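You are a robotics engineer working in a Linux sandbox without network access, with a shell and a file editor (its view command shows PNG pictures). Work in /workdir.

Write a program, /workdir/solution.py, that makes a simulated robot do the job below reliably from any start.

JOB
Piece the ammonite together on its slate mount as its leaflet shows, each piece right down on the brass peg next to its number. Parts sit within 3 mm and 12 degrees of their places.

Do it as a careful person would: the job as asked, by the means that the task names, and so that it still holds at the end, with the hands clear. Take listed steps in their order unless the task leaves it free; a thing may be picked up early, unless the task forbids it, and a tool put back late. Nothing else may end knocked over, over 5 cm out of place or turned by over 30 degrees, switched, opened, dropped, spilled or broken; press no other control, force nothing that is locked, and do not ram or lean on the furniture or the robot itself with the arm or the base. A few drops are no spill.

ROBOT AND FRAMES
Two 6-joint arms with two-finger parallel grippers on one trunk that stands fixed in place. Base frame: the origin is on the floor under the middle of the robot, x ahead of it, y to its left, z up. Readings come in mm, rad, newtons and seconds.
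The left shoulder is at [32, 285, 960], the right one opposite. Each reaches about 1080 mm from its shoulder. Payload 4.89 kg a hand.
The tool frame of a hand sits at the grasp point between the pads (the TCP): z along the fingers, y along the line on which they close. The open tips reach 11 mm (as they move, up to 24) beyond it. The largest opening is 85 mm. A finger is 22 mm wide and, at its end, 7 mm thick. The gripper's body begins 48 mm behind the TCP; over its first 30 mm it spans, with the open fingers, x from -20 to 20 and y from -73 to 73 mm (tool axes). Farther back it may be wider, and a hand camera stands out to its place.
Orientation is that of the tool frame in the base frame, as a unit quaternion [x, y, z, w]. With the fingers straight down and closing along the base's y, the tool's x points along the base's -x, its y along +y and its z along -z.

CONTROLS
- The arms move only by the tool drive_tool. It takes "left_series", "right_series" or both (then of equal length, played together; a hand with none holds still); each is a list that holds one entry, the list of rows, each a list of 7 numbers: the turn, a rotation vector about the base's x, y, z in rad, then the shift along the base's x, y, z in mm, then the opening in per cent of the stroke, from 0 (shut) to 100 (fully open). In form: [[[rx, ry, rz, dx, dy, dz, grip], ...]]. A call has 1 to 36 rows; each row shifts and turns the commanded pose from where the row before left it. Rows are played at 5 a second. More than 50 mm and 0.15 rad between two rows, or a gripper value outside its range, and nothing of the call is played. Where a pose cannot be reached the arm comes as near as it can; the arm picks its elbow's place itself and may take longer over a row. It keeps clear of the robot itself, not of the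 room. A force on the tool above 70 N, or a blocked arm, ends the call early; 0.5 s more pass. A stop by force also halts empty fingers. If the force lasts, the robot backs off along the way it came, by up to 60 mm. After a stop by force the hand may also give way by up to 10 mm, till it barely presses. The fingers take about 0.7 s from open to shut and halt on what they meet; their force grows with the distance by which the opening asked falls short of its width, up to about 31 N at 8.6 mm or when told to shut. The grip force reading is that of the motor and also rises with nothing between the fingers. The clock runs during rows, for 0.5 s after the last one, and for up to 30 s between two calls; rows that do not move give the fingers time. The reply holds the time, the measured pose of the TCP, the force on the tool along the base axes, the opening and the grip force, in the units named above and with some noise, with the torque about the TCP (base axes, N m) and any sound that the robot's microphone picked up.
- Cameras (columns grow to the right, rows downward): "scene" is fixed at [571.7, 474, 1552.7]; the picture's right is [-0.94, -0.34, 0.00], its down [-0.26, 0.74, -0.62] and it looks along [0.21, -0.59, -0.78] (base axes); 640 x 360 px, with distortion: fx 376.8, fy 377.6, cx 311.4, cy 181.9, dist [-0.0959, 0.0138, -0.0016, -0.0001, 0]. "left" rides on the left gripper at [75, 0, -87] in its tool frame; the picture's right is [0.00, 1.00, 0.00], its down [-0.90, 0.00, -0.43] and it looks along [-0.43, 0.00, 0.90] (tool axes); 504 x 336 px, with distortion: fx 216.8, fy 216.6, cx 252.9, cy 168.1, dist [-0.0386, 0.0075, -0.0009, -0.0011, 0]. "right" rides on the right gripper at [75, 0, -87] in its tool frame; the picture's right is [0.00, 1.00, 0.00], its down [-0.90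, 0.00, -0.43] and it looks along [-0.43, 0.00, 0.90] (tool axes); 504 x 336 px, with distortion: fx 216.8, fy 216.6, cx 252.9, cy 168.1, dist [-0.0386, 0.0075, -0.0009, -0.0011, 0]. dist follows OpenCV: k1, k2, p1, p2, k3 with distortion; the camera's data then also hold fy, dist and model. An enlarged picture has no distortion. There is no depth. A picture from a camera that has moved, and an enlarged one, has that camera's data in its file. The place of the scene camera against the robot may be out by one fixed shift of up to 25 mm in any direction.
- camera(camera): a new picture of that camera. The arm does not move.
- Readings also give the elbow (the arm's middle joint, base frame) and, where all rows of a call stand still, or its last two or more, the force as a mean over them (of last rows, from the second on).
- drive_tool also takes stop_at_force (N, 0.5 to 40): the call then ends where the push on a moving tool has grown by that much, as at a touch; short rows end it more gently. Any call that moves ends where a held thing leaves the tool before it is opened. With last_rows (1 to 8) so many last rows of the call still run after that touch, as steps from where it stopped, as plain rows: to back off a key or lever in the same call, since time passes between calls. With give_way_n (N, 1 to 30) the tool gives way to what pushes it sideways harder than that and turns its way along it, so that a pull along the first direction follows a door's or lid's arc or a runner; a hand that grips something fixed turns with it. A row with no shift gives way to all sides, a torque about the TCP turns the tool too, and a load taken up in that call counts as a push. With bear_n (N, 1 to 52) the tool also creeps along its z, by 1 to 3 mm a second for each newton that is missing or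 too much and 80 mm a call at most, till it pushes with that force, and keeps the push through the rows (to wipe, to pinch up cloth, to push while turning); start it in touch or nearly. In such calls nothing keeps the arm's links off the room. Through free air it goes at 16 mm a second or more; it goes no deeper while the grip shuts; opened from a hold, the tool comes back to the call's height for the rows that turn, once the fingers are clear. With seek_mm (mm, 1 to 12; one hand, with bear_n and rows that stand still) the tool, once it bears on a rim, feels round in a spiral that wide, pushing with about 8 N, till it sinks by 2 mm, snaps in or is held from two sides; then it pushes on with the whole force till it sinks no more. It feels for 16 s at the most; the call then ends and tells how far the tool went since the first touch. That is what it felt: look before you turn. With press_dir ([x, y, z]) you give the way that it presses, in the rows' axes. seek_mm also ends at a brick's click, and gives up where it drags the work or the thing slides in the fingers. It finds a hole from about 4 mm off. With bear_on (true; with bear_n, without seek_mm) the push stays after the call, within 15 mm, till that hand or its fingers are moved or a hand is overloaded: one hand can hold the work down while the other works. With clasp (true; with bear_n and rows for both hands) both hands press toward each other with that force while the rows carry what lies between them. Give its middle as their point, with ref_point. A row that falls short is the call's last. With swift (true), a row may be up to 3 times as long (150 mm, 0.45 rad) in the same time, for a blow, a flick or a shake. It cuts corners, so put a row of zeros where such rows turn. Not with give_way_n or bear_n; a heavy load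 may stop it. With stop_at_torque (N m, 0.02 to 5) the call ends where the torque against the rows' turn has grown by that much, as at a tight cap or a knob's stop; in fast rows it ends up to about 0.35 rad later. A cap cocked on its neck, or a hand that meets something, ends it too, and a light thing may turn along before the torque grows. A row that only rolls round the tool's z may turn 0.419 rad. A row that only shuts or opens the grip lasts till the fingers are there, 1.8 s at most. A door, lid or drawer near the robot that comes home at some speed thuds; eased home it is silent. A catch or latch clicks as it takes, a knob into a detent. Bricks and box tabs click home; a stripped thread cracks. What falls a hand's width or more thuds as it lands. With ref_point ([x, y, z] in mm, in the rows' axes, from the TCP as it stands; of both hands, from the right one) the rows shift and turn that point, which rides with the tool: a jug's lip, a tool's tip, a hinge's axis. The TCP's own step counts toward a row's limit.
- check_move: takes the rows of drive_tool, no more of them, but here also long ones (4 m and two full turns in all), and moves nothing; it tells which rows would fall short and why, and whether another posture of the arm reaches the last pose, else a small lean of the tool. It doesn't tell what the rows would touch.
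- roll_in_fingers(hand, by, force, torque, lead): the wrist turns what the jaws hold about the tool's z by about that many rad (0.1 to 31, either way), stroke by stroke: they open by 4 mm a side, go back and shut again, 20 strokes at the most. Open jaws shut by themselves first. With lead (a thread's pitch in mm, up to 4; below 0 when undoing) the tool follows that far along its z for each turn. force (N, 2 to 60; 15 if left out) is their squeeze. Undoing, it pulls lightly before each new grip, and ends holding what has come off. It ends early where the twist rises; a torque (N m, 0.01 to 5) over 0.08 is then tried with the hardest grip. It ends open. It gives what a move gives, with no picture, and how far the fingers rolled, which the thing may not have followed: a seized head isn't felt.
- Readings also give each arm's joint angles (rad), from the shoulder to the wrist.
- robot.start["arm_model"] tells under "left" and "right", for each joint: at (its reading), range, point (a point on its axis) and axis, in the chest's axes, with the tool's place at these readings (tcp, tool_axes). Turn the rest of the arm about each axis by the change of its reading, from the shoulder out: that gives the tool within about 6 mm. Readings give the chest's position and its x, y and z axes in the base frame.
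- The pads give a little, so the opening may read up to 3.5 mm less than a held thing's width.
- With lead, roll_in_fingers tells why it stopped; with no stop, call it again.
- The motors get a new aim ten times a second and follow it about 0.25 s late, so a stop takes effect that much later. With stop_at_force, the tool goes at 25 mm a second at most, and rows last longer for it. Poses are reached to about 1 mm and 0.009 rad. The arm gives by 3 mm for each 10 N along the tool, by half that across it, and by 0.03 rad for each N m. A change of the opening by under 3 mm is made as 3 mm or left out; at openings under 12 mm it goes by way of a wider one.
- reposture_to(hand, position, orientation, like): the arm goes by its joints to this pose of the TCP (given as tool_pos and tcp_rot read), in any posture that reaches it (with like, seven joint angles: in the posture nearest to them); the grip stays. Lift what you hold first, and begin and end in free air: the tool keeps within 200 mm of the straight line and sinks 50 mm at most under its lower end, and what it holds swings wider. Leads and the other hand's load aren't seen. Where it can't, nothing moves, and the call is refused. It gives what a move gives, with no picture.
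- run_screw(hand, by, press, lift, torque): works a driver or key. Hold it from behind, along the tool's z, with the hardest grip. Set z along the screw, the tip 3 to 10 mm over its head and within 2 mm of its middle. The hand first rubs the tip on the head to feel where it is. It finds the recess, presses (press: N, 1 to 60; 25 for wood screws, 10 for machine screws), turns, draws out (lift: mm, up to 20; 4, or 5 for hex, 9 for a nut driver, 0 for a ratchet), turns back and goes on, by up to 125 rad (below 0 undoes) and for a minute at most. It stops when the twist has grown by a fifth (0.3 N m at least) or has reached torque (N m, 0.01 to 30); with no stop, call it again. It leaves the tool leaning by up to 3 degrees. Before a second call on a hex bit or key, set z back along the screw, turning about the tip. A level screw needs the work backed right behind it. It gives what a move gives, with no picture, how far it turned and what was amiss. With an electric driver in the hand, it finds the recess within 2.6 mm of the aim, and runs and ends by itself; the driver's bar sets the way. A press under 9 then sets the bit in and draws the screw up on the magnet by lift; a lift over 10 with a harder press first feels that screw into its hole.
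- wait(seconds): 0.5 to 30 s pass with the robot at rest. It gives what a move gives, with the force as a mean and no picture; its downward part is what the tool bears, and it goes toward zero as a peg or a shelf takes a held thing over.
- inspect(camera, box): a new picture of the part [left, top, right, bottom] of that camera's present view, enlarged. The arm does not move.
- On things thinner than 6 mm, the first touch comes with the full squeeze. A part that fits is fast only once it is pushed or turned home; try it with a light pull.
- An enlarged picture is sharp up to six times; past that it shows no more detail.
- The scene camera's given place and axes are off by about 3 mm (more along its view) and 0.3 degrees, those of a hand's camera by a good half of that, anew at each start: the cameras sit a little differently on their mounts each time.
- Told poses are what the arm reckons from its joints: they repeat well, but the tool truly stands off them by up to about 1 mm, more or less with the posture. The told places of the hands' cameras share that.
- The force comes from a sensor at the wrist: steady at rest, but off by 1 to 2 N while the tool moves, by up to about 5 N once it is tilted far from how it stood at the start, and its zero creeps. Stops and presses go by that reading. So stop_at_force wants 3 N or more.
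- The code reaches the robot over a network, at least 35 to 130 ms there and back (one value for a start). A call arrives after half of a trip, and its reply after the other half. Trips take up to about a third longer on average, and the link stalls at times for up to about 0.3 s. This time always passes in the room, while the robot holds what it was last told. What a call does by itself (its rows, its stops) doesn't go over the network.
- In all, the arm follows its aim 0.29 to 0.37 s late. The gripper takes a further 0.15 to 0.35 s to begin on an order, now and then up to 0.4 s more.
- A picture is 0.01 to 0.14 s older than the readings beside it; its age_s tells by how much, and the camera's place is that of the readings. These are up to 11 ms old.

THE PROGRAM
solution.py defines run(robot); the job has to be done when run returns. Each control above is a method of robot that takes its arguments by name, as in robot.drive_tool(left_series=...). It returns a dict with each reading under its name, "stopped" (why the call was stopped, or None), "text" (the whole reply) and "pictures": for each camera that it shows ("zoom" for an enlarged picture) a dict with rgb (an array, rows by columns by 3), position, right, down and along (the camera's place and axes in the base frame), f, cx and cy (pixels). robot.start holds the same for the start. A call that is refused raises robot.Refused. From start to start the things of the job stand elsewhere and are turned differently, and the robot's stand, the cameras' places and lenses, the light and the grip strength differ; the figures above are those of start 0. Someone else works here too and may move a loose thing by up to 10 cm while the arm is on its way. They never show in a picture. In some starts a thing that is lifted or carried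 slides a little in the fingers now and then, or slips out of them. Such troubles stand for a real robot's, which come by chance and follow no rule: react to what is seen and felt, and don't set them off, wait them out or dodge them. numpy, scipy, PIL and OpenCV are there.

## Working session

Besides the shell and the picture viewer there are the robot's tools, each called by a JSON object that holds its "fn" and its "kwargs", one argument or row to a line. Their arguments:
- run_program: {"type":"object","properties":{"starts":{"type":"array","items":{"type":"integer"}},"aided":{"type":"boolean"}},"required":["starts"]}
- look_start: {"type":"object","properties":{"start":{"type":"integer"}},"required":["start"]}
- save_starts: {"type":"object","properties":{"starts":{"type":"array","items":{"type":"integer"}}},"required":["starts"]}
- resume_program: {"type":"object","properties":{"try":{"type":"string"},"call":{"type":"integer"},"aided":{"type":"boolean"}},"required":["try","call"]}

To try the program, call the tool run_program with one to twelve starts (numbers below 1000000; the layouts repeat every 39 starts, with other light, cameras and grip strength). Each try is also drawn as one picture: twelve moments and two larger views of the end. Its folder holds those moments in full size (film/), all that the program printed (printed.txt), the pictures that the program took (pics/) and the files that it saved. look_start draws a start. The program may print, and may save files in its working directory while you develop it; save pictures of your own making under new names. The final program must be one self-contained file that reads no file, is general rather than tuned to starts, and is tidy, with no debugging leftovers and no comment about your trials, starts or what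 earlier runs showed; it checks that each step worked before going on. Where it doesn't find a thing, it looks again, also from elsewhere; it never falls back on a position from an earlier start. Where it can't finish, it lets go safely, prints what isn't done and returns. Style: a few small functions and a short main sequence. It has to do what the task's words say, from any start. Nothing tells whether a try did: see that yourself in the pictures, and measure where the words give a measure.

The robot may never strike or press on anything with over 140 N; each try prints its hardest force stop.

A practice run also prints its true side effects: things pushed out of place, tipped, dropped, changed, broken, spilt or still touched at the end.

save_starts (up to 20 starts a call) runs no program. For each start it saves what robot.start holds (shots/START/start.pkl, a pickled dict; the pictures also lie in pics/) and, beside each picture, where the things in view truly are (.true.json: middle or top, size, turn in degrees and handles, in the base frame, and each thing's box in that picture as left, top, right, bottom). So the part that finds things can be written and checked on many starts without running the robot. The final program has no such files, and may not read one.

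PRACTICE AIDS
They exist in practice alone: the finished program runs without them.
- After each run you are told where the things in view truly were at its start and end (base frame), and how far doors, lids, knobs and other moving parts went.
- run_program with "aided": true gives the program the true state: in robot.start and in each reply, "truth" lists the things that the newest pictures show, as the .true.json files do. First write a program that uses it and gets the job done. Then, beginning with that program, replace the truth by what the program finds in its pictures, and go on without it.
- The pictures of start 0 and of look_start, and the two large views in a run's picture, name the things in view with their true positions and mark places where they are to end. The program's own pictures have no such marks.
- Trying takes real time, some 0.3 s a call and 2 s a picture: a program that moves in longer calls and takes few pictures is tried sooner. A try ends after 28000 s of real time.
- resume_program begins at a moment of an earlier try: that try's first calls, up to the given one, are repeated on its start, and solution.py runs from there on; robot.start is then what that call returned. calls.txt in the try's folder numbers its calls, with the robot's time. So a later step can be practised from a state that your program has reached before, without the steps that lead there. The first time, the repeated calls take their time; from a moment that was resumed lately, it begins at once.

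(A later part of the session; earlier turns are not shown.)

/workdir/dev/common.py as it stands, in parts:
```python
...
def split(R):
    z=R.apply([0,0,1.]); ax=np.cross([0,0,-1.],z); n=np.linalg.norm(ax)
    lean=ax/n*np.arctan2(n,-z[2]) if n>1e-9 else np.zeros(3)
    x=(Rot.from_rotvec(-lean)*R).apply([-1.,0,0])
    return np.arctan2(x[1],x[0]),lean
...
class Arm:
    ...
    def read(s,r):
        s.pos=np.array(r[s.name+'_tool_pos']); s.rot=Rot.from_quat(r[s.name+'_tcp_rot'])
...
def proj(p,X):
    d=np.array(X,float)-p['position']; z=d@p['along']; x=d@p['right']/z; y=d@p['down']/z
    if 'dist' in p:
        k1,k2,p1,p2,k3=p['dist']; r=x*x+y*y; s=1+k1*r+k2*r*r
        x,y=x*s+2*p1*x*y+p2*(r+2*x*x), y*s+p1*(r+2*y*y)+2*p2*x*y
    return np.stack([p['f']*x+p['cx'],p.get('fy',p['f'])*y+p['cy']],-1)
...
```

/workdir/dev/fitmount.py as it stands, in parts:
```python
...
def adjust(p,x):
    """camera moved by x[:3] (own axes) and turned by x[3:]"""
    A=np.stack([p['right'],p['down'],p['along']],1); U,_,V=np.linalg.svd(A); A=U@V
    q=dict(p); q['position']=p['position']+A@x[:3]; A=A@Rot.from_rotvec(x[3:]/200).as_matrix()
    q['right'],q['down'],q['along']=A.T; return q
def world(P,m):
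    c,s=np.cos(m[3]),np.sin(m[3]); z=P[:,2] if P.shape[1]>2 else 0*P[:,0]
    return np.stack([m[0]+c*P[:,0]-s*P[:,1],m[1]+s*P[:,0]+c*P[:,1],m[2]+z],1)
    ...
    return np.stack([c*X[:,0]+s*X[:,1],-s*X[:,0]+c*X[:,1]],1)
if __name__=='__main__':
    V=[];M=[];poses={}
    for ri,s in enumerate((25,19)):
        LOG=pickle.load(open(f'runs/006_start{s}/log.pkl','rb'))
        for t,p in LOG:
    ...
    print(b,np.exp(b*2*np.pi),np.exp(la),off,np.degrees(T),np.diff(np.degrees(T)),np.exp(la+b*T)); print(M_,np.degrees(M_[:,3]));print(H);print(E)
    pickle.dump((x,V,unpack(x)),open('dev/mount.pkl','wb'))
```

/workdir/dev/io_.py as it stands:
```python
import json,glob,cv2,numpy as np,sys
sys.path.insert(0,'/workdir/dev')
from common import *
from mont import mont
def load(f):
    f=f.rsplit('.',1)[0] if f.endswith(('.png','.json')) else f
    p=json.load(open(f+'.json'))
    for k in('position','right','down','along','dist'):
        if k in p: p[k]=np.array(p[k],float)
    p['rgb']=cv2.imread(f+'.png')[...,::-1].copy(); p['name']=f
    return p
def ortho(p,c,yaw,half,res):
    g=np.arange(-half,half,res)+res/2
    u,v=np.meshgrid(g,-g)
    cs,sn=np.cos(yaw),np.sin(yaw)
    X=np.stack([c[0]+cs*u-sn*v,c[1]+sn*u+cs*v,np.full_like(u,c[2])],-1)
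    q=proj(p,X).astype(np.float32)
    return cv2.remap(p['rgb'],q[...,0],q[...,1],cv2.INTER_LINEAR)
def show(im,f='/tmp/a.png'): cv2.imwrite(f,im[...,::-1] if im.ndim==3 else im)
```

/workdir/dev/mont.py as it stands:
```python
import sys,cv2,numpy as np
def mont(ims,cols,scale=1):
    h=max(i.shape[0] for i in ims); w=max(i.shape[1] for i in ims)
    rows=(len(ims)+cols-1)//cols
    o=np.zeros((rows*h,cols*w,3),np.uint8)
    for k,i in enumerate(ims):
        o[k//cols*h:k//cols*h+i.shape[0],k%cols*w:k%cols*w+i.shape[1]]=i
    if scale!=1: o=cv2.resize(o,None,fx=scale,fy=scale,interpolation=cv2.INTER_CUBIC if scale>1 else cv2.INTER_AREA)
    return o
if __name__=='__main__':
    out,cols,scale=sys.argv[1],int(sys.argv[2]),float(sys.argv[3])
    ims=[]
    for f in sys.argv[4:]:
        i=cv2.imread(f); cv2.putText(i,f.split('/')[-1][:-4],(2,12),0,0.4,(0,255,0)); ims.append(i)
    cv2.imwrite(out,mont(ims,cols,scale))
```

```bash
cd /workdir; cat > dev/fitpiece.py <<'EOF'
import sys; sys.path.insert(0,'/workdir/dev')
from io_ import *
import io,contextlib
with contextlib.redirect_stdout(io.StringIO()):
    from fitmount import adjust,world
from scipy.optimize import least_squares
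from scipy.ndimage import map_coordinates
from scipy.sparse import lil_matrix
np.set_printoptions(precision=3,suppress=True,linewidth=170)
CUT=np.radians([155,208,250,300,338,384,418,461,493,534,564,602,630,665,695])
def rout(t): return 108*2**((t-CUT[-1])/2/np.pi)
_,_,(_,_,_,_,_,HE,_)=pickle.load(open('dev/mount.pkl','rb'))
def segment(p):
    f=cv2.GaussianBlur(p['rgb'].astype(np.float32),(0,0),0.7)
    w=f[...,0]-f[...,2]*0.85
    bg=np.percentile(w,15)
    m=(w>0).astype(np.uint8)
    m=cv2.morphologyEx(m,cv2.MORPH_OPEN,np.ones((3,3)))
    cs,_=cv2.findContours(m,cv2.RETR_EXTERNAL,cv2.CHAIN_APPROX_NONE)
    c=max(cs,key=lambda c:cv2.pointPolygonTest(c,(252,166),True))
    o=np.zeros_like(m); cv2.drawContours(o,[c],-1,1,-1)
    # subpixel: strongest colour step along the normal
    c=c[:,0].astype(float); from scipy.ndimage import gaussian_filter1d as gf
    s=gf(c,2.5,axis=0,mode='wrap'); t=np.roll(s,-1,0)-np.roll(s,1,0); t/=np.linalg.norm(t,axis=1)[:,None]+1e-9
    n=t[:,::-1]*[1,-1]; d=np.arange(-5,5.01,.25); Q=s[:,None]+n[:,None]*d[None,:,None]
    I=np.stack([map_coordinates(f[...,i],[Q[...,1],Q[...,0]],order=1,mode='nearest') for i in range(3)],-1)
    g=np.linalg.norm(I[:,4:]-I[:,:-4],axis=2); j=g.argmax(1); e=gf(d[2:-2][j],1,mode='wrap')
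    c=s+n*e[:,None]; H,W=m.shape
    ok=(c[:,0]>6)&(c[:,0]<W-7)&(c[:,1]>6)&(c[:,1]<H-7)&(abs(e)<3)
    return c[ok][::3]
def data():
    V=[]
    for ri,s in enumerate((25,19)):
        for t,p in pickle.load(open(f'runs/006_start{s}/log.pkl','rb')):
            if t[0]!='mount':
                p=adjust(p,HE[ri*2+(t[1]=='right')]); V.append(dict(k=t[0],ri=ri,p=p,truth=t[4],c=segment(p)))
    return V
NAMES='rin rin0 rout0 h0 hb wall n gap amp N ph ainn apow zamp'.split()
G0=np.array([.5,.5,-.3,39.5,.55,.55,2.2,.4,0.0,50,0,0,1,1.])
def surf(k,G,s,t):
    """s along (0..1), t round the profile: -1..0 inner wall, 0..1 dome, 1..2 outer wall"""
    g=dict(zip(NAMES,G)); a0,a1=CUT[k-1],CUT[k]; am=(a0+a1)/2
    a=a0+(a1-a0)*s; ph=np.pi*t.clip(0,1); c,sn=-np.cos(ph),np.sin(ph)
    u=np.sign(c)*abs(c)**(2/g['n']); v=abs(sn)**(2/g['n'])
    R=rout(a); ri=R*g['rin']+g['rin0']; ro=R+g['rout0']; H=g['h0']*(R/108)**g['hb']
    r=(ri+ro)/2+(ro-ri)/2*u
    a=a+g['gap']/r*(1-2*s)
    R=rout(a); ri=R*g['rin']+g['rin0']; ro=R+g['rout0']; H=g['h0']*(R/108)**g['hb']
    rib=g['amp']*(np.cos(g['N']*(a-7.4)+g['ph'])-1)*(g['ainn']+(1-g['ainn'])*(ph/np.pi+1e-9)**g['apow'])
    r=(ri+ro)/2+(ro-ri)/2*u*(1+rib)
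    z=H*(g['wall']*np.minimum(np.minimum(t+1,2-t),1)+(1-g['wall'])*v*(1+rib*g['zamp']))
    return np.stack([r*np.cos(a-am)-0.75*rout(am),r*np.sin(a-am),z],-1)
S,T=np.meshgrid(np.linspace(0,1,110),np.r_[np.linspace(-1,0,25)[:-1],np.linspace(0,1,70),np.linspace(1,2,25)[1:]],indexing='ij')
from scipy.spatial import cKDTree
def sil(p,k,G,pose):
    uv=proj(p,world(surf(k,G,S,T).reshape(-1,3),pose)).reshape(*S.shape,2)
    m=np.zeros((p['rgb'].shape[0]*2+200,p['rgb'].shape[1]*2+200),np.uint8); U=np.round((uv*2+100)*8).astype(np.int32)
    for i in range(len(U)-1):
        cv2.fillConvexPoly(m,cv2.convexHull(U[i:i+2].reshape(-1,2)),1,shift=3)
    c=max(cv2.findContours(m,cv2.RETR_EXTERNAL,cv2.CHAIN_APPROX_NONE)[0],key=len)[:,0]
    return uv,(c-100)/2.
def match(v,G,pose,e):
    from scipy.ndimage import gaussian_filter1d as gf
    p=adjust(v['p'],e); uv,c=sil(p,v['k'],G,pose)
    s=gf(c,4,axis=0,mode='wrap'); t=np.roll(s,-1,0)-np.roll(s,1,0); t/=np.linalg.norm(t,axis=1)[:,None]+1e-9; n=t[:,::-1]*[-1,1]
    _,j=cKDTree(c).query(v['c']); n=n[j]; F=uv.reshape(-1,2)
    # add the straight bottom edges of the cut faces
    _,ii=cKDTree(F).query(c[j],k=6); best=((F[ii]*n[:,None]).sum(2)).argmax(1); i=ii[np.arange(len(j)),best]
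    far=np.linalg.norm(F[i]-c[j],axis=1)>2.5
    sa,ta=S.ravel()[i],T.ravel()[i]; tb=ta.copy(); w=np.zeros(len(j))
    for q in np.where(far)[0]:
        cand=[]
        for end in (0,-1):
            a,b=uv[end,0],uv[end,-1]; f=np.clip((c[j[q]]-a)@(b-a)/((b-a)@(b-a)),0,1); cand.append((np.linalg.norm(a+f*(b-a)-c[j[q]]),-end,f))
        d,en,f=min(cand)
        if d<1.5: sa[q],ta[q],tb[q],w[q]=en,-1,2,f
    return sa,ta,tb,w,n
def resid(v,m,G,pose,e):
    sa,ta,tb,w,n=m; X=surf(v['k'],G,sa,ta)*(1-w[:,None])+surf(v['k'],G,sa,tb)*w[:,None]
    p=adjust(v['p'],e); return ((v['c']-proj(p,world(X,pose)))*n).sum(1)*200/p['f']
def solve(V,G,PO,E,free,sig,iters=2):
    for _ in range(iters):
        M=[match(v,G,PO[v['ri'],v['k']-1],e) for v,e in zip(V,E)]
        fi=[NAMES.index(f) for f in free]; n=len(fi)+PO.size+E.size; A=np.zeros((n,n)); b=np.zeros(n); allr=[]
        for vi,(v,m) in enumerate(zip(V,M)):
            po=PO[v['ri'],v['k']-1]; x=np.r_[G,po,E[vi]]; f=lambda x:resid(v,m,x[:len(G)],x[len(G):len(G)+4],x[-6:])
            r=f(x); loc=fi+list(range(len(G),len(x))); J=np.stack([(f(x+np.eye(len(x))[i]*1e-4)-r)/1e-4 for i in loc],1)
            o=len(fi)+(v['ri']*14+v['k']-1)*4; idx=list(range(len(fi)))+list(range(o,o+4))+list(range(len(fi)+PO.size+vi*6,len(fi)+PO.size+vi*6+6))
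            w=1/(1+(r/sig)**2)/0.25**2; A[np.ix_(idx,idx)]+=J.T@(J*w[:,None]); b[idx]-=J.T@(w*r); allr.append(r); v['r']=r; v['m']=m
        o=len(fi)+PO.size; i=np.arange(o,n); A[i,i]+=1/.25**2; b[i]-=E.ravel()/.25**2
        i=len(fi)+np.arange(28)*4+2; A[i,i]+=1/.3**2; b[i]-=(PO[...,2].ravel()-740)/.3**2
        d=np.linalg.solve(A+np.eye(n)*1e-3,b); G[fi]+=d[:len(fi)]; PO+=d[len(fi):o].reshape(PO.shape); E+=d[o:].reshape(E.shape)
        print(np.median(abs(np.concatenate(allr))).round(3),{f:round(float(G[i]),4) for f,i in zip(free,fi)},flush=True)
if __name__=='__main__':
    V=data(); PO=np.zeros((2,14,4)); G=G0.copy(); E=np.zeros((len(V),6))
    for v in V: PO[v['ri'],v['k']-1]=[*v['truth']['centre'][:2],740,np.radians(v['truth']['yaw'])]
    P0=PO.copy()
    solve(V,G,PO,E,[],1.5,2)
    solve(V,G,PO,E,'rin rin0 rout0 h0 hb wall n gap'.split(),.5,4)
    print((PO-P0)*[1,1,1,57.3])
    pickle.dump((V,G,PO,E),open('dev/piece.pkl','wb'))
    ims=[]
    for v,e in list(zip(V,E))[::8]:
        p=adjust(v['p'],e); im=p['rgb'].copy(); _,c=sil(p,v['k'],G,PO[v['ri'],v['k']-1])
        cv2.polylines(im,[c.round().astype(np.int32)],True,(0,255,0))
        for q in v['c'].round().astype(int): im[q[1],q[0]]=(255,0,0)
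        ims.append(im[:,60:444])
    show(mont(ims,5))
EOF
time python3 dev/fitpiece.py
```

```text
1.341 {}
0.39 {}
0.361 {'rin': 0.505, 'rin0': -0.2799, 'rout0': -1.6155, 'h0': 38.3344, 'hb': 0.7135, 'wall': 0.4642, 'n': 2.5471, 'gap': 0.5461}
0.203 {'rin': 0.5052, 'rin0': -0.188, 'rout0': -1.481, 'h0': 38.1546, 'hb': 0.7512, 'wall': 0.3991, 'n': 2.7623, 'gap': 0.5728}
0.159 {'rin': 0.5055, 'rin0': -0.168, 'rout0': -1.4262, 'h0': 37.9873, 'hb': 0.7615, 'wall': 0.3592, 'n': 2.8877, 'gap': 0.5913}
0.152 {'rin': 0.5058, 'rin0': -0.1705, 'rout0': -1.4076, 'h0': 37.8817, 'hb': 0.7648, 'wall': 0.3412, 'n': 2.9501, 'gap': 0.5997}
[[[-1.685  2.695  1.243  0.677]
  [-1.722  1.014  0.439 -0.425]
  [-1.358 -0.93   0.171 -0.281]
  [-3.026 -0.284  0.663 -0.157]
  [ 0.844  0.929 -0.057  0.06 ]
  [-2.106  1.665  0.79  -0.339]
  [-2.396 -0.276 -0.096 -0.642]
  [-2.6   -0.881  0.135 -0.154]
  [ 2.029  0.334 -0.276  0.295]
  [ 0.031 -0.039  0.694  0.587]
  [ 1.337 -0.691 -0.096  0.136]
  [-1.618 -0.23   0.114  0.438]
  [-2.155  0.26   0.545  0.353]
  [-0.132  1.949  0.496  0.166]]

 [[-1.278  1.965 -0.418  0.281]
  [-0.856  0.051 -0.367  0.26 ]
  [-0.996  2.112 -0.035 -0.053]
  [-1.826 -0.989 -0.832 -0.469]
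  [ 1.238  0.937 -0.841 -0.483]
  [-0.295 -1.079 -0.876 -0.149]
  [-0.661 -1.666 -0.796 -0.621]
  [ 1.14  -1.395 -1.381 -0.14 ]
  [-1.309  1.944 -0.82   0.527]
  [-0.87  -0.959 -0.861 -0.603]
  [ 0.804  1.789 -0.996  0.345]
  [-1.029 -0.502 -1.147  0.399]
  [-1.779  1.693  0.126 -0.338]
  [-1.806 -0.901 -0.292  0.586]]]
real	0m14.548s
user	0m14.221s
sys	0m0.662s
```

View /tmp/a.png

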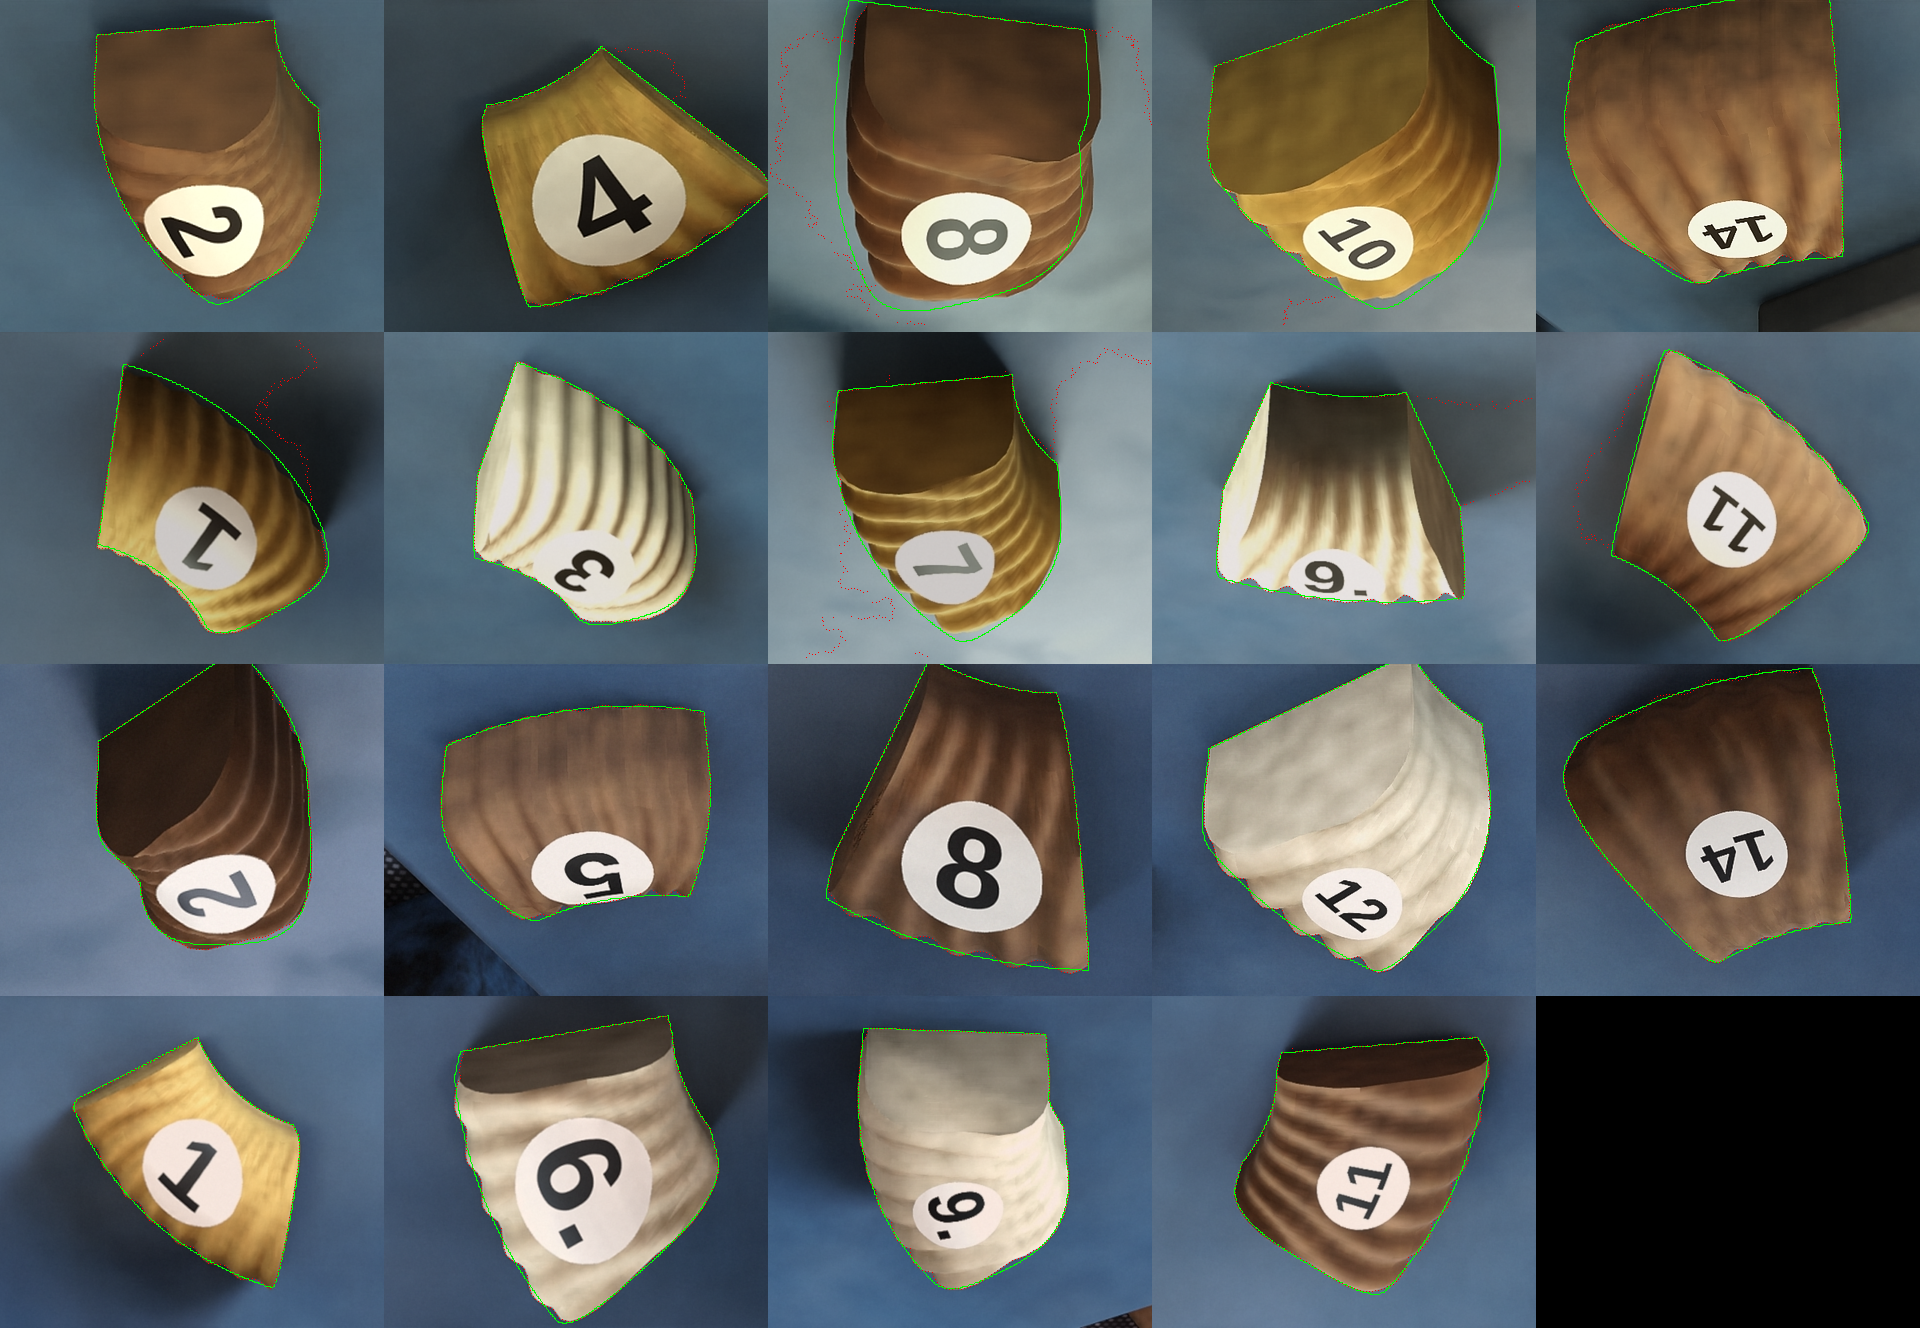

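```bash
cd /workdir; sed -i 's/w=f\[...,0\]-f\[...,2\]\*0.85/w=f[...,0]-f[...,2]*0.99-(f.min(2)<235)*1.0/' dev/fitpiece.py; python3 dev/fitpiece.py | head -6; cat > /tmp/t.py <<'EOF'
import sys; sys.path.insert(0,'/workdir/dev')
from fitpiece import *
V,G,PO,E=pickle.load(open('dev/piece.pkl','rb'))
solve(V,G,PO,E,'rin rin0 rout0 h0 hb wall n gap'.split(),.5,3)
pickle.dump((V,G,PO,E),open('dev/piece.pkl','wb'))
im=np.full((1400,1900,3),255,np.uint8)
for v in V:
    sa,ta,tb,w,n=v['m']; k=v['k']; a=np.degrees(CUT[k-1]+(CUT[k]-CUT[k-1])*sa)
    for row,sel in enumerate((ta>1.95,(ta>.6)&(ta<.9),(ta>.4)&(ta<.6),(ta>.1)&(ta<.4),ta<-.95)):
        sel=sel&(w==0)&(sa>0)&(sa<1)
        for x,y in zip(a[sel],v['r'][sel]):
            h=int(x>425); cv2.circle(im,(int((x-155-270*h)*7),int(70+row*140+h*700-y*50)),1,(255,0,0) if v['ri'] else (0,0,255))
for c in np.degrees(CUT):
    h=int(c>425); x=int((c-155-270*h)*7); cv2.line(im,(x,h*700),(x,h*700+700),(0,160,0))
show(im)
ims=[]
for k in (1,2,5,8,9,11,12,14):
  for end in (0,1):
    best=None
    for v,e in zip(V,E):
        if v['k']!=k: continue
        po=PO[v['ri'],k-1]; p=adjust(v['p'],e); prof=surf(k,G,np.full(100,float(end)),np.linspace(-1,2,100)); a,b=world(prof[[0,-1]],po)
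        ex=(b-a)/np.linalg.norm(b-a); nn=np.cross(ex,[0,0,1])*(1-2*end); d=p['position']-a; sc=nn@d/np.linalg.norm(d)
        if best is None or sc>best[0]: best=(sc,p,a,ex,np.linalg.norm(b-a),world(prof,po))
    sc,p,a,ex,L,prof=best; res=L/380
    u,z=np.meshgrid((np.arange(460)-40)*res,(400-np.arange(420))*res); q=proj(p,a+u[...,None]*ex+z[...,None]*[0,0,1]).astype(np.float32)
    o=cv2.remap(p['rgb'],q[...,0],q[...,1],cv2.INTER_CUBIC); o=(255*(o/255.)**.6).astype(np.uint8)
    for X in prof[::2]: cv2.circle(o,(int((X-a)@ex/res+40),int(400-(X-a)[2]/res)),1,(0,255,0))
    ims.append(o)
show(mont(ims,4),'/tmp/b.png')
EOF
python3 /tmp/t.py
```

```text
1.148 {}
0.273 {}
0.261 {'rin': 0.505, 'rin0': 0.044, 'rout0': -1.4472, 'h0': 38.2449, 'hb': 0.7465, 'wall': 0.4576, 'n': 2.58, 'gap': 0.7047}
0.152 {'rin': 0.5051, 'rin0': 0.0717, 'rout0': -1.3433, 'h0': 37.9994, 'hb': 0.7606, 'wall': 0.3958, 'n': 2.7822, 'gap': 0.6932}
0.111 {'rin': 0.5053, 'rin0': 0.0409, 'rout0': -1.3266, 'h0': 37.8362, 'hb': 0.7653, 'wall': 0.3634, 'n': 2.8852, 'gap': 0.6831}
0.11 {'rin': 0.5054, 'rin0': 0.0261, 'rout0': -1.3216, 'h0': 37.7371, 'hb': 0.7667, 'wall': 0.3479, 'n': 2.9396, 'gap': 0.6787}
0.11 {'rin': 0.5055, 'rin0': 0.0176, 'rout0': -1.3225, 'h0': 37.6727, 'hb': 0.7668, 'wall': 0.3409, 'n': 2.9676, 'gap': 0.6755}
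0.111 {'rin': 0.5056, 'rin0': 0.0122, 'rout0': -1.3221, 'h0': 37.6335, 'hb': 0.7665, 'wall': 0.3372, 'n': 2.9832, 'gap': 0.6744}
0.11 {'rin': 0.5056, 'rin0': 0.0079, 'rout0': -1.3237, 'h0': 37.6091, 'hb': 0.7662, 'wall': 0.3348, 'n': 2.993, 'gap': 0.6733}Exception ignored on flushing sys.stdout:
BrokenPipeError: [Errno 32] Broken pipe
```

View /tmp/a.png

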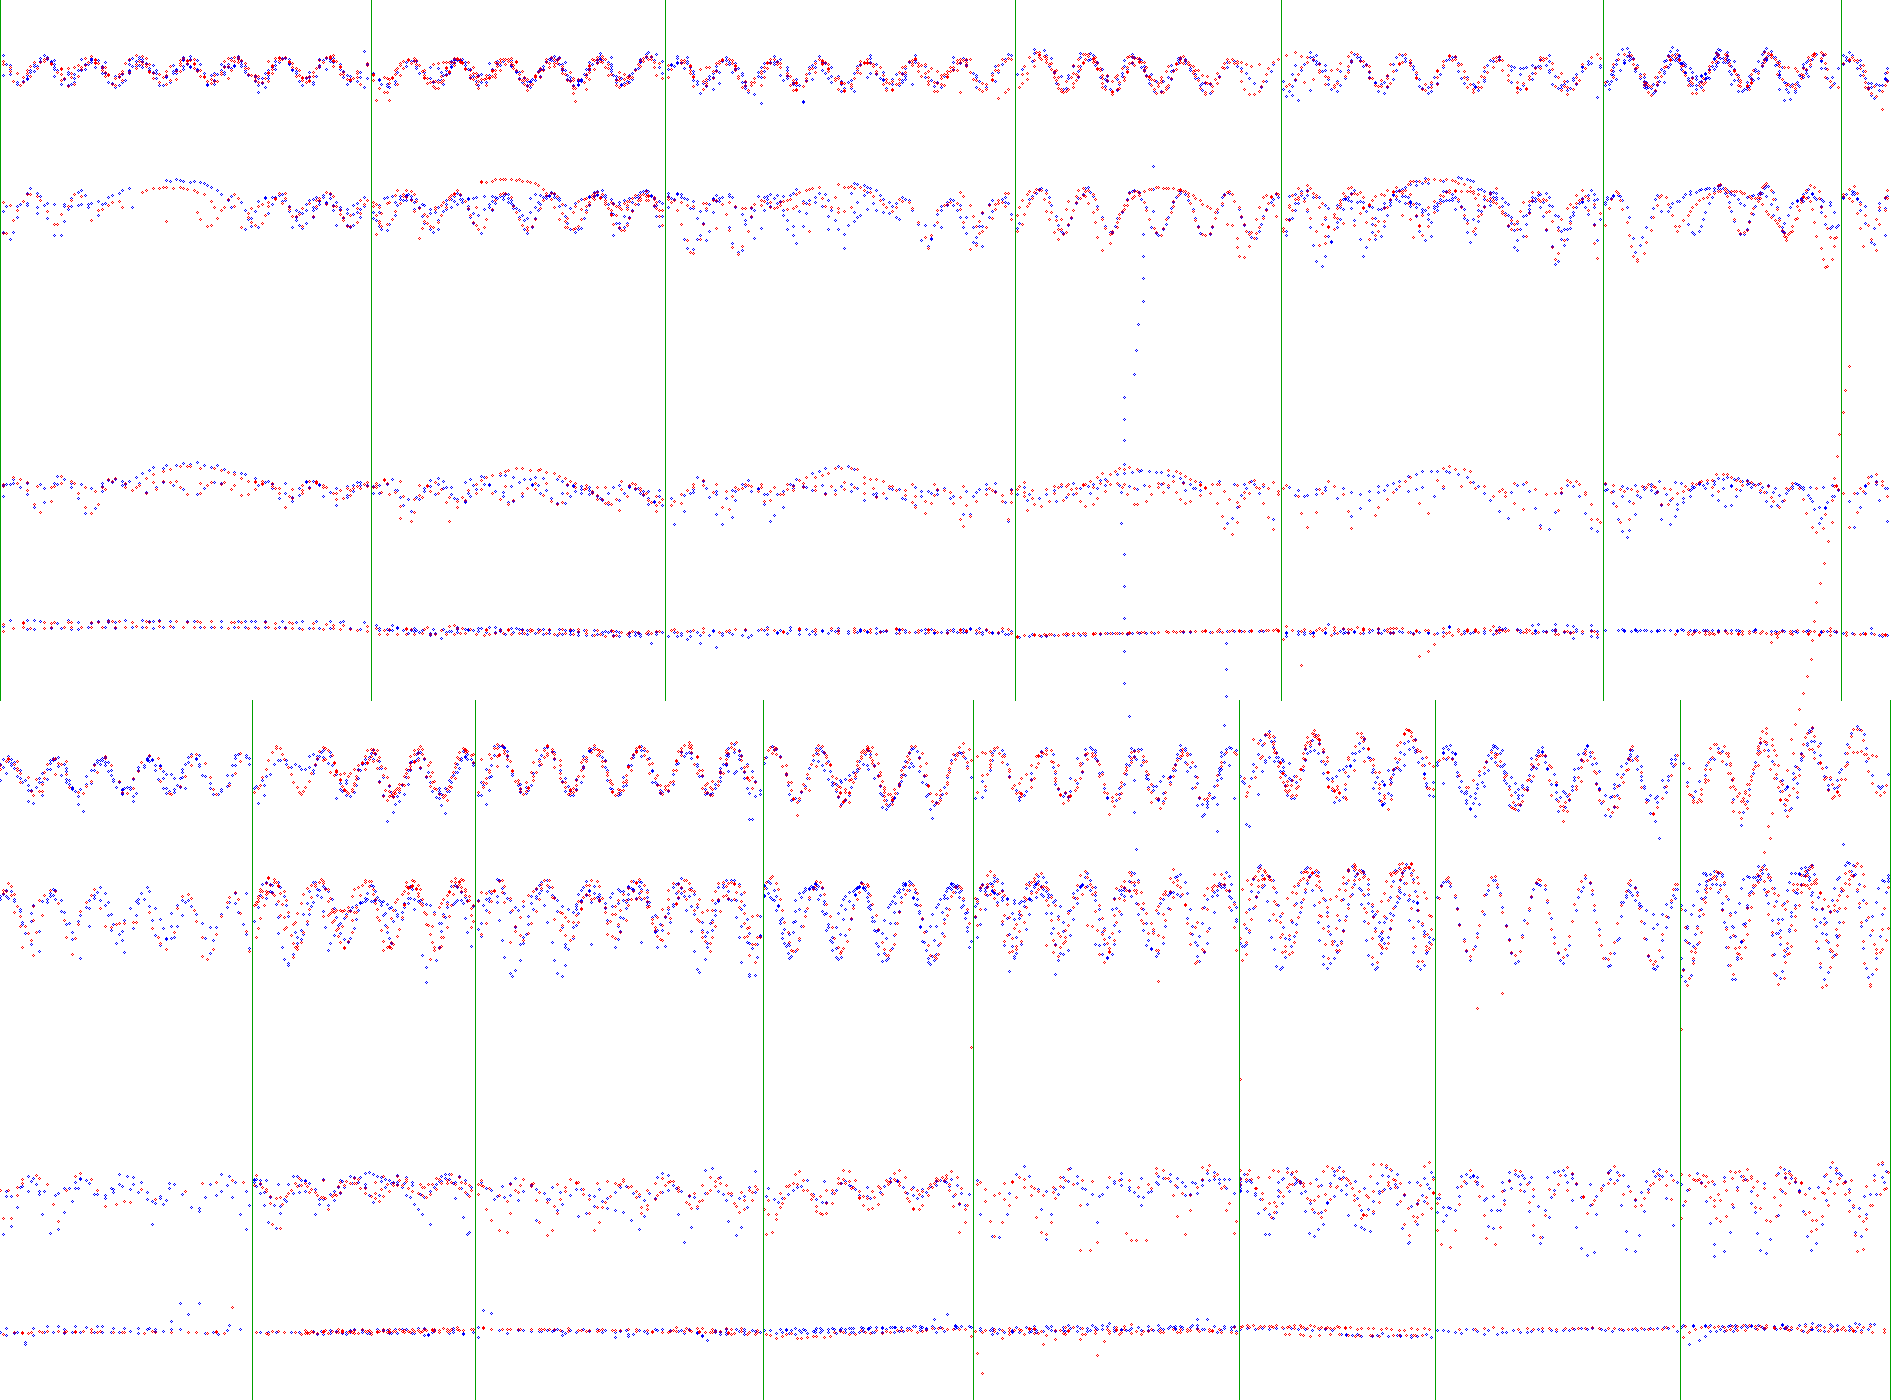

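View /tmp/b.png

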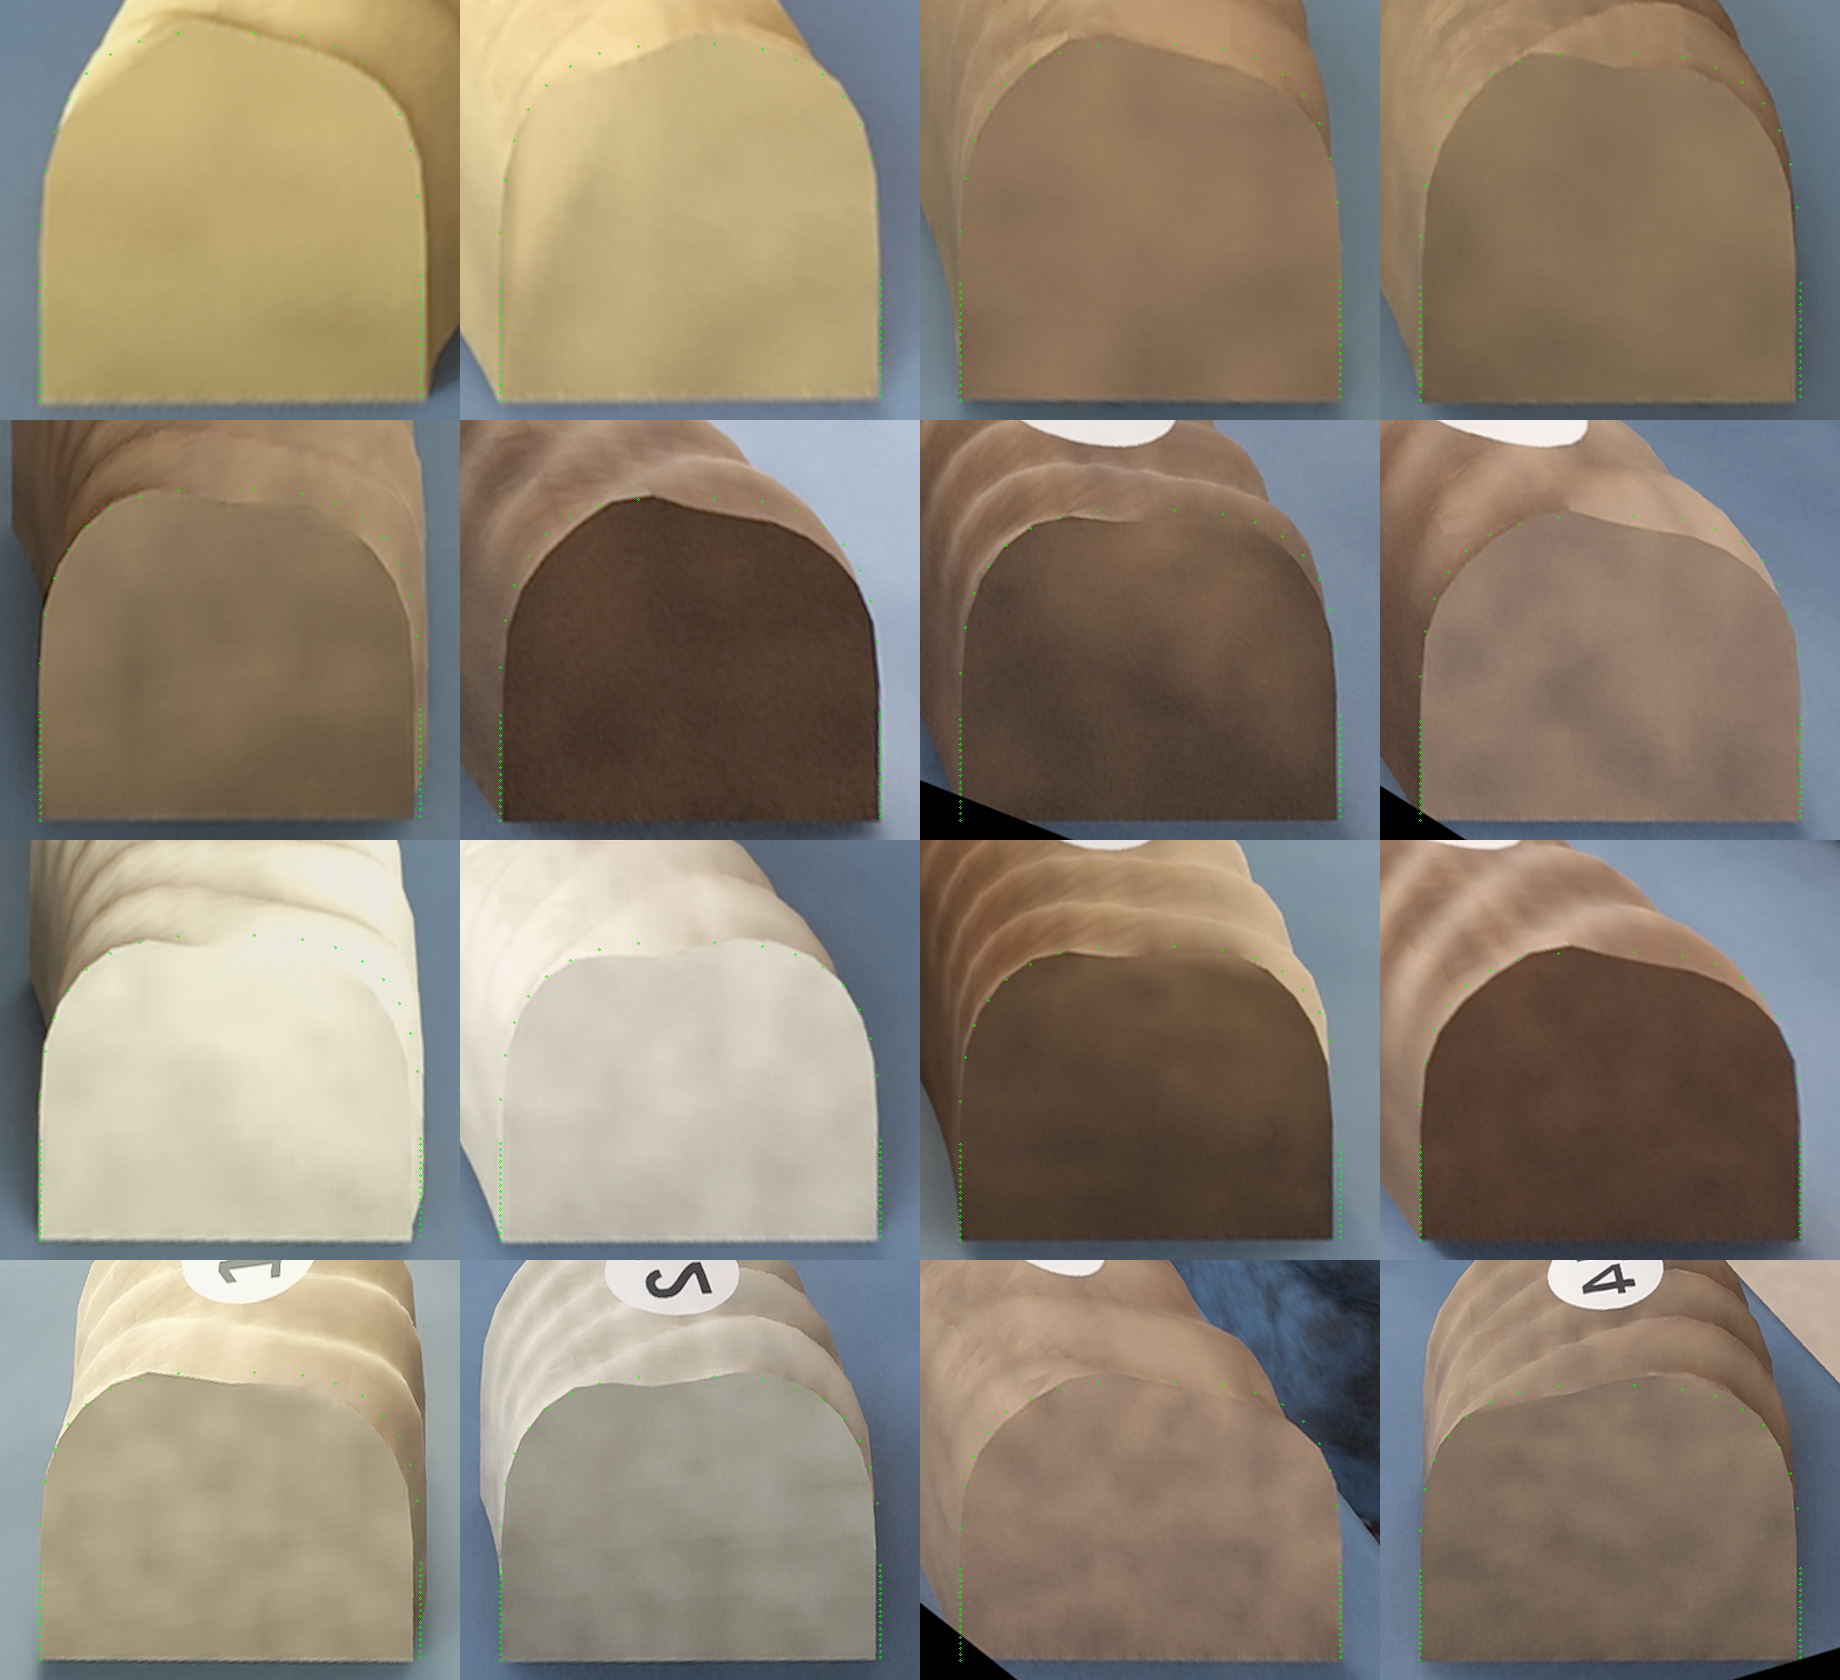

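```bash
cd /workdir; python3 - <<'EOF'
s=open('dev/fitpiece.py').read()
s=s.replace("amp N ph ainn apow zamp'.split()","amp N ph ainn apow zamp p1 p2 c0 c14 routk'.split()").replace("0,0,1,1.])","0,0,1,1.,0,0,0,0,1])")
s=s.replace("am=(a0+a1)/2\n","a0+=g['c0']*(k==1); a1+=g['c14']*(k==14); am=(a0+a1)/2\n")
s=s.replace("ro=R+g['rout0']","ro=R*g['routk']+g['rout0']")
s=s.replace("np.cos(g['N']*(a-7.4)+g['ph'])-1)*(g['ainn']+(1-g['ainn'])*(ph/np.pi+1e-9)**g['apow'])","np.cos(g['N']*(a-7.4)+g['ph']+g['p1']*(1-u)+g['p2']*(1-u)**2)-1)*((1+u)/2+1e-9)**g['apow']")
open('dev/fitpiece.py','w').write(s)
EOF
cat > /tmp/t.py <<'EOF'
import sys; sys.path.insert(0,'/workdir/dev')
from fitpiece import *
V,G,PO,E=pickle.load(open('dev/piece.pkl','rb'))
G=np.r_[G,0,0,0,0,1]
A=[];Rr=[]
for v in V:
    sa,ta,tb,w,n=v['m']; k=v['k']; a=CUT[k-1]+(CUT[k]-CUT[k-1])*sa; sel=(ta>1.95)&(w==0)&(sa>0)&(sa<1)&(abs(v['r'])<1.5)
    A+=list(a[sel]); Rr+=list(v['r'][sel])
A=np.array(A);Rr=np.array(Rr); Ns=np.arange(45,65,.1); c=[(Rr*np.exp(-1j*N*(A-7.4))).mean() for N in Ns]; i=np.argmax(np.abs(c)); print(Ns[i],np.angle(c[i]))
for k,x in dict(N=Ns[i],ph=np.angle(c[i]),amp=0.028,rout0=-.8,h0=38.5).items(): G[NAMES.index(k)]=x
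solve(V,G,PO,E,'rin rin0 rout0 routk h0 hb wall n gap amp N ph c0 c14'.split(),.3,3)
solve(V,G,PO,E,'rin rin0 rout0 routk h0 hb wall n gap amp N ph c0 c14 p1 p2 apow zamp'.split(),.15,10)
pickle.dump((V,G,PO,E),open('dev/piece2.pkl','wb'))
for k in range(1,15):
    X=surf(k,G,S,T).reshape(-1,3); print(k,np.ptp(X,axis=0),(X.max(0)+X.min(0))/2,[v['truth']['size'] for v in V if v['k']==k][0],np.median(abs(np.concatenate([v['r'] for v in V if v['k']==k]))).round(3))
EOF
python3 /tmp/t.py
```

```text
56.000000000000156 -2.499752727778961
0.105 {'rin': 0.5026, 'rin0': 0.4655, 'rout0': -0.811, 'routk': 1.0014, 'h0': 38.4524, 'hb': 0.7721, 'wall': 0.3324, 'n': 2.9596, 'gap': 0.7206, 'amp': 0.0285, 'N': 56.008, 'ph': -2.3534, 'c0': 0.0139, 'c14': 0.0001}
0.06 {'rin': 0.5022, 'rin0': 0.5192, 'rout0': -0.7921, 'routk': 1.0016, 'h0': 38.3952, 'hb': 0.7737, 'wall': 0.3341, 'n': 2.9419, 'gap': 0.7215, 'amp': 0.0296, 'N': 56.0074, 'ph': -2.3132, 'c0': 0.0165, 'c14': 0.0001}
0.06 {'rin': 0.5022, 'rin0': 0.5174, 'rout0': -0.7983, 'routk': 1.0018, 'h0': 38.3282, 'hb': 0.7738, 'wall': 0.3356, 'n': 2.9382, 'gap': 0.7177, 'amp': 0.03, 'N': 56.0064, 'ph': -2.2978, 'c0': 0.0171, 'c14': 0.0001}
0.061 {'rin': 0.501, 'rin0': 0.5926, 'rout0': -0.7541, 'routk': 1.0009, 'h0': 38.1913, 'hb': 0.773, 'wall': 0.3342, 'n': 2.9539, 'gap': 0.7098, 'amp': 0.0304, 'N': 56.009, 'ph': -2.4608, 'c0': 0.0172, 'c14': 0.0003, 'p1': 3.1563, 'p2': -1.838, 'apow': 1.3604, 'zamp': 0.9947}
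0.047 {'rin': 0.5011, 'rin0': 0.6062, 'rout0': -0.7389, 'routk': 1.001, 'h0': 38.1374, 'hb': 0.7738, 'wall': 0.3367, 'n': 2.9598, 'gap': 0.7124, 'amp': 0.0305, 'N': 56.0098, 'ph': -2.5285, 'c0': 0.0171, 'c14': 0.0004, 'p1': 5.3553, 'p2': -3.829, 'apow': 2.1874, 'zamp': 1.5657}
0.042 {'rin': 0.5015, 'rin0': 0.6288, 'rout0': -0.7179, 'routk': 1.0014, 'h0': 38.4961, 'hb': 0.7736, 'wall': 0.3556, 'n': 2.8243, 'gap': 0.7273, 'amp': 0.0308, 'N': 56.0082, 'ph': -2.5709, 'c0': 0.0171, 'c14': 0.0003, 'p1': 7.1353, 'p2': -7.7716, 'apow': -0.115, 'zamp': 1.2815}
0.072 {'rin': 0.5015, 'rin0': 0.6141, 'rout0': -0.6469, 'routk': 1.0019, 'h0': 38.4555, 'hb': 0.7735, 'wall': 0.3433, 'n': 2.8706, 'gap': 0.7362, 'amp': 0.0308, 'N': 56.0068, 'ph': -2.5939, 'c0': 0.0172, 'c14': 0.0005, 'p1': 7.5839, 'p2': -7.9968, 'apow': -0.1031, 'zamp': 1.2525}
0.062 {'rin': 0.5013, 'rin0': 0.5994, 'rout0': -0.6227, 'routk': 1.0018, 'h0': 38.4658, 'hb': 0.7738, 'wall': 0.3371, 'n': 2.8884, 'gap': 0.7389, 'amp': 0.0305, 'N': 56.006, 'ph': -2.609, 'c0': 0.0171, 'c14': 0.0005, 'p1': 7.8591, 'p2': -8.1365, 'apow': -0.0914, 'zamp': 1.2814}
0.06 {'rin': 0.501, 'rin0': 0.5843, 'rout0': -0.6193, 'routk': 1.0016, 'h0': 38.499, 'hb': 0.7743, 'wall': 0.3361, 'n': 2.8871, 'gap': 0.7366, 'amp': 0.0302, 'N': 56.0045, 'ph': -2.6169, 'c0': 0.017, 'c14': 0.0005, 'p1': 8.0272, 'p2': -8.224, 'apow': -0.0781, 'zamp': 1.3209}
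0.058 {'rin': 0.5008, 'rin0': 0.5739, 'rout0': -0.6226, 'routk': 1.0015, 'h0': 38.5335, 'hb': 0.7748, 'wall': 0.3375, 'n': 2.8781, 'gap': 0.7345, 'amp': 0.03, 'N': 56.0032, 'ph': -2.6204, 'c0': 0.0168, 'c14': 0.0005, 'p1': 8.1256, 'p2': -8.2758, 'apow': -0.0627, 'zamp': 1.3597}
0.057 {'rin': 0.5009, 'rin0': 0.5709, 'rout0': -0.6269, 'routk': 1.0015, 'h0': 38.5769, 'hb': 0.7753, 'wall': 0.3424, 'n': 2.8601, 'gap': 0.74, 'amp': 0.0299, 'N': 56.0024, 'ph': -2.6222, 'c0': 0.0164, 'c14': 0.0005, 'p1': 8.1909, 'p2': -8.3095, 'apow': -0.0411, 'zamp': 1.4065}
0.056 {'rin': 0.501, 'rin0': 0.5798, 'rout0': -0.6285, 'routk': 1.0013, 'h0': 38.6246, 'hb': 0.7755, 'wall': 0.35, 'n': 2.835, 'gap': 0.742, 'amp': 0.0298, 'N': 56.0021, 'ph': -2.6241, 'c0': 0.0161, 'c14': 0.0005, 'p1': 8.2393, 'p2': -8.3359, 'apow': -0.0111, 'zamp': 1.4662}
0.054 {'rin': 0.501, 'rin0': 0.5907, 'rout0': -0.6434, 'routk': 1.001, 'h0': 38.6693, 'hb': 0.7752, 'wall': 0.3592, 'n': 2.8065, 'gap': 0.7376, 'amp': 0.0297, 'N': 56.0023, 'ph': -2.6268, 'c0': 0.0161, 'c14': 0.0006, 'p1': 8.2837, 'p2': -8.3635, 'apow': 0.0274, 'zamp': 1.5386}
1 [21.448 33.416 18.604] [-1.032  0.821  9.302] [22.0, 33.0, 19.0] 0.047
2 [22.739 29.549 19.829] [-0.707  0.536  9.915] [23.0, 30.0, 20.0] 0.042
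3 [25.993 38.593 21.406] [-1.32   1.012 10.703] [26.0, 39.0, 22.0] 0.047
4 [27.225 32.107 22.634] [-0.811  0.696 11.317] [27.0, 32.0, 23.0] 0.034
5 [30.364 42.214 24.237] [-1.254  0.98  12.119] [30.0, 43.0, 24.0] 0.048
6 [31.776 33.635 25.443] [-0.766  0.558 12.722] [32.0, 34.0, 26.0] 0.041
7 [35.316 46.321 27.197] [-1.328  0.968 13.599] [35.0, 47.0, 27.0] 0.069
8 [36.712 37.04  28.544] [-0.764  0.647 14.272] [37.0, 37.0, 29.0] 0.05
9 [40.509 50.921 30.245] [-1.44   1.019 15.122] [40.0, 52.0, 31.0] 0.058
10 [42.138 40.204 31.732] [-0.75   0.557 15.866] [42.0, 40.0, 32.0] 0.059
11 [46.176 54.444 33.602] [-1.404  1.126 16.801] [46.0, 55.0, 34.0] 0.059
12 [47.599 42.646 34.922] [-0.703  0.551 17.461] [48.0, 43.0, 36.0] 0.063
13 [52.113 57.304 36.921] [-1.429  1.109 18.46 ] [52.0, 58.0, 38.0] 0.074
14 [53.957 52.348 38.444] [-0.745  0.662 19.222] [55.0, 53.0, 39.0] 0.081
```

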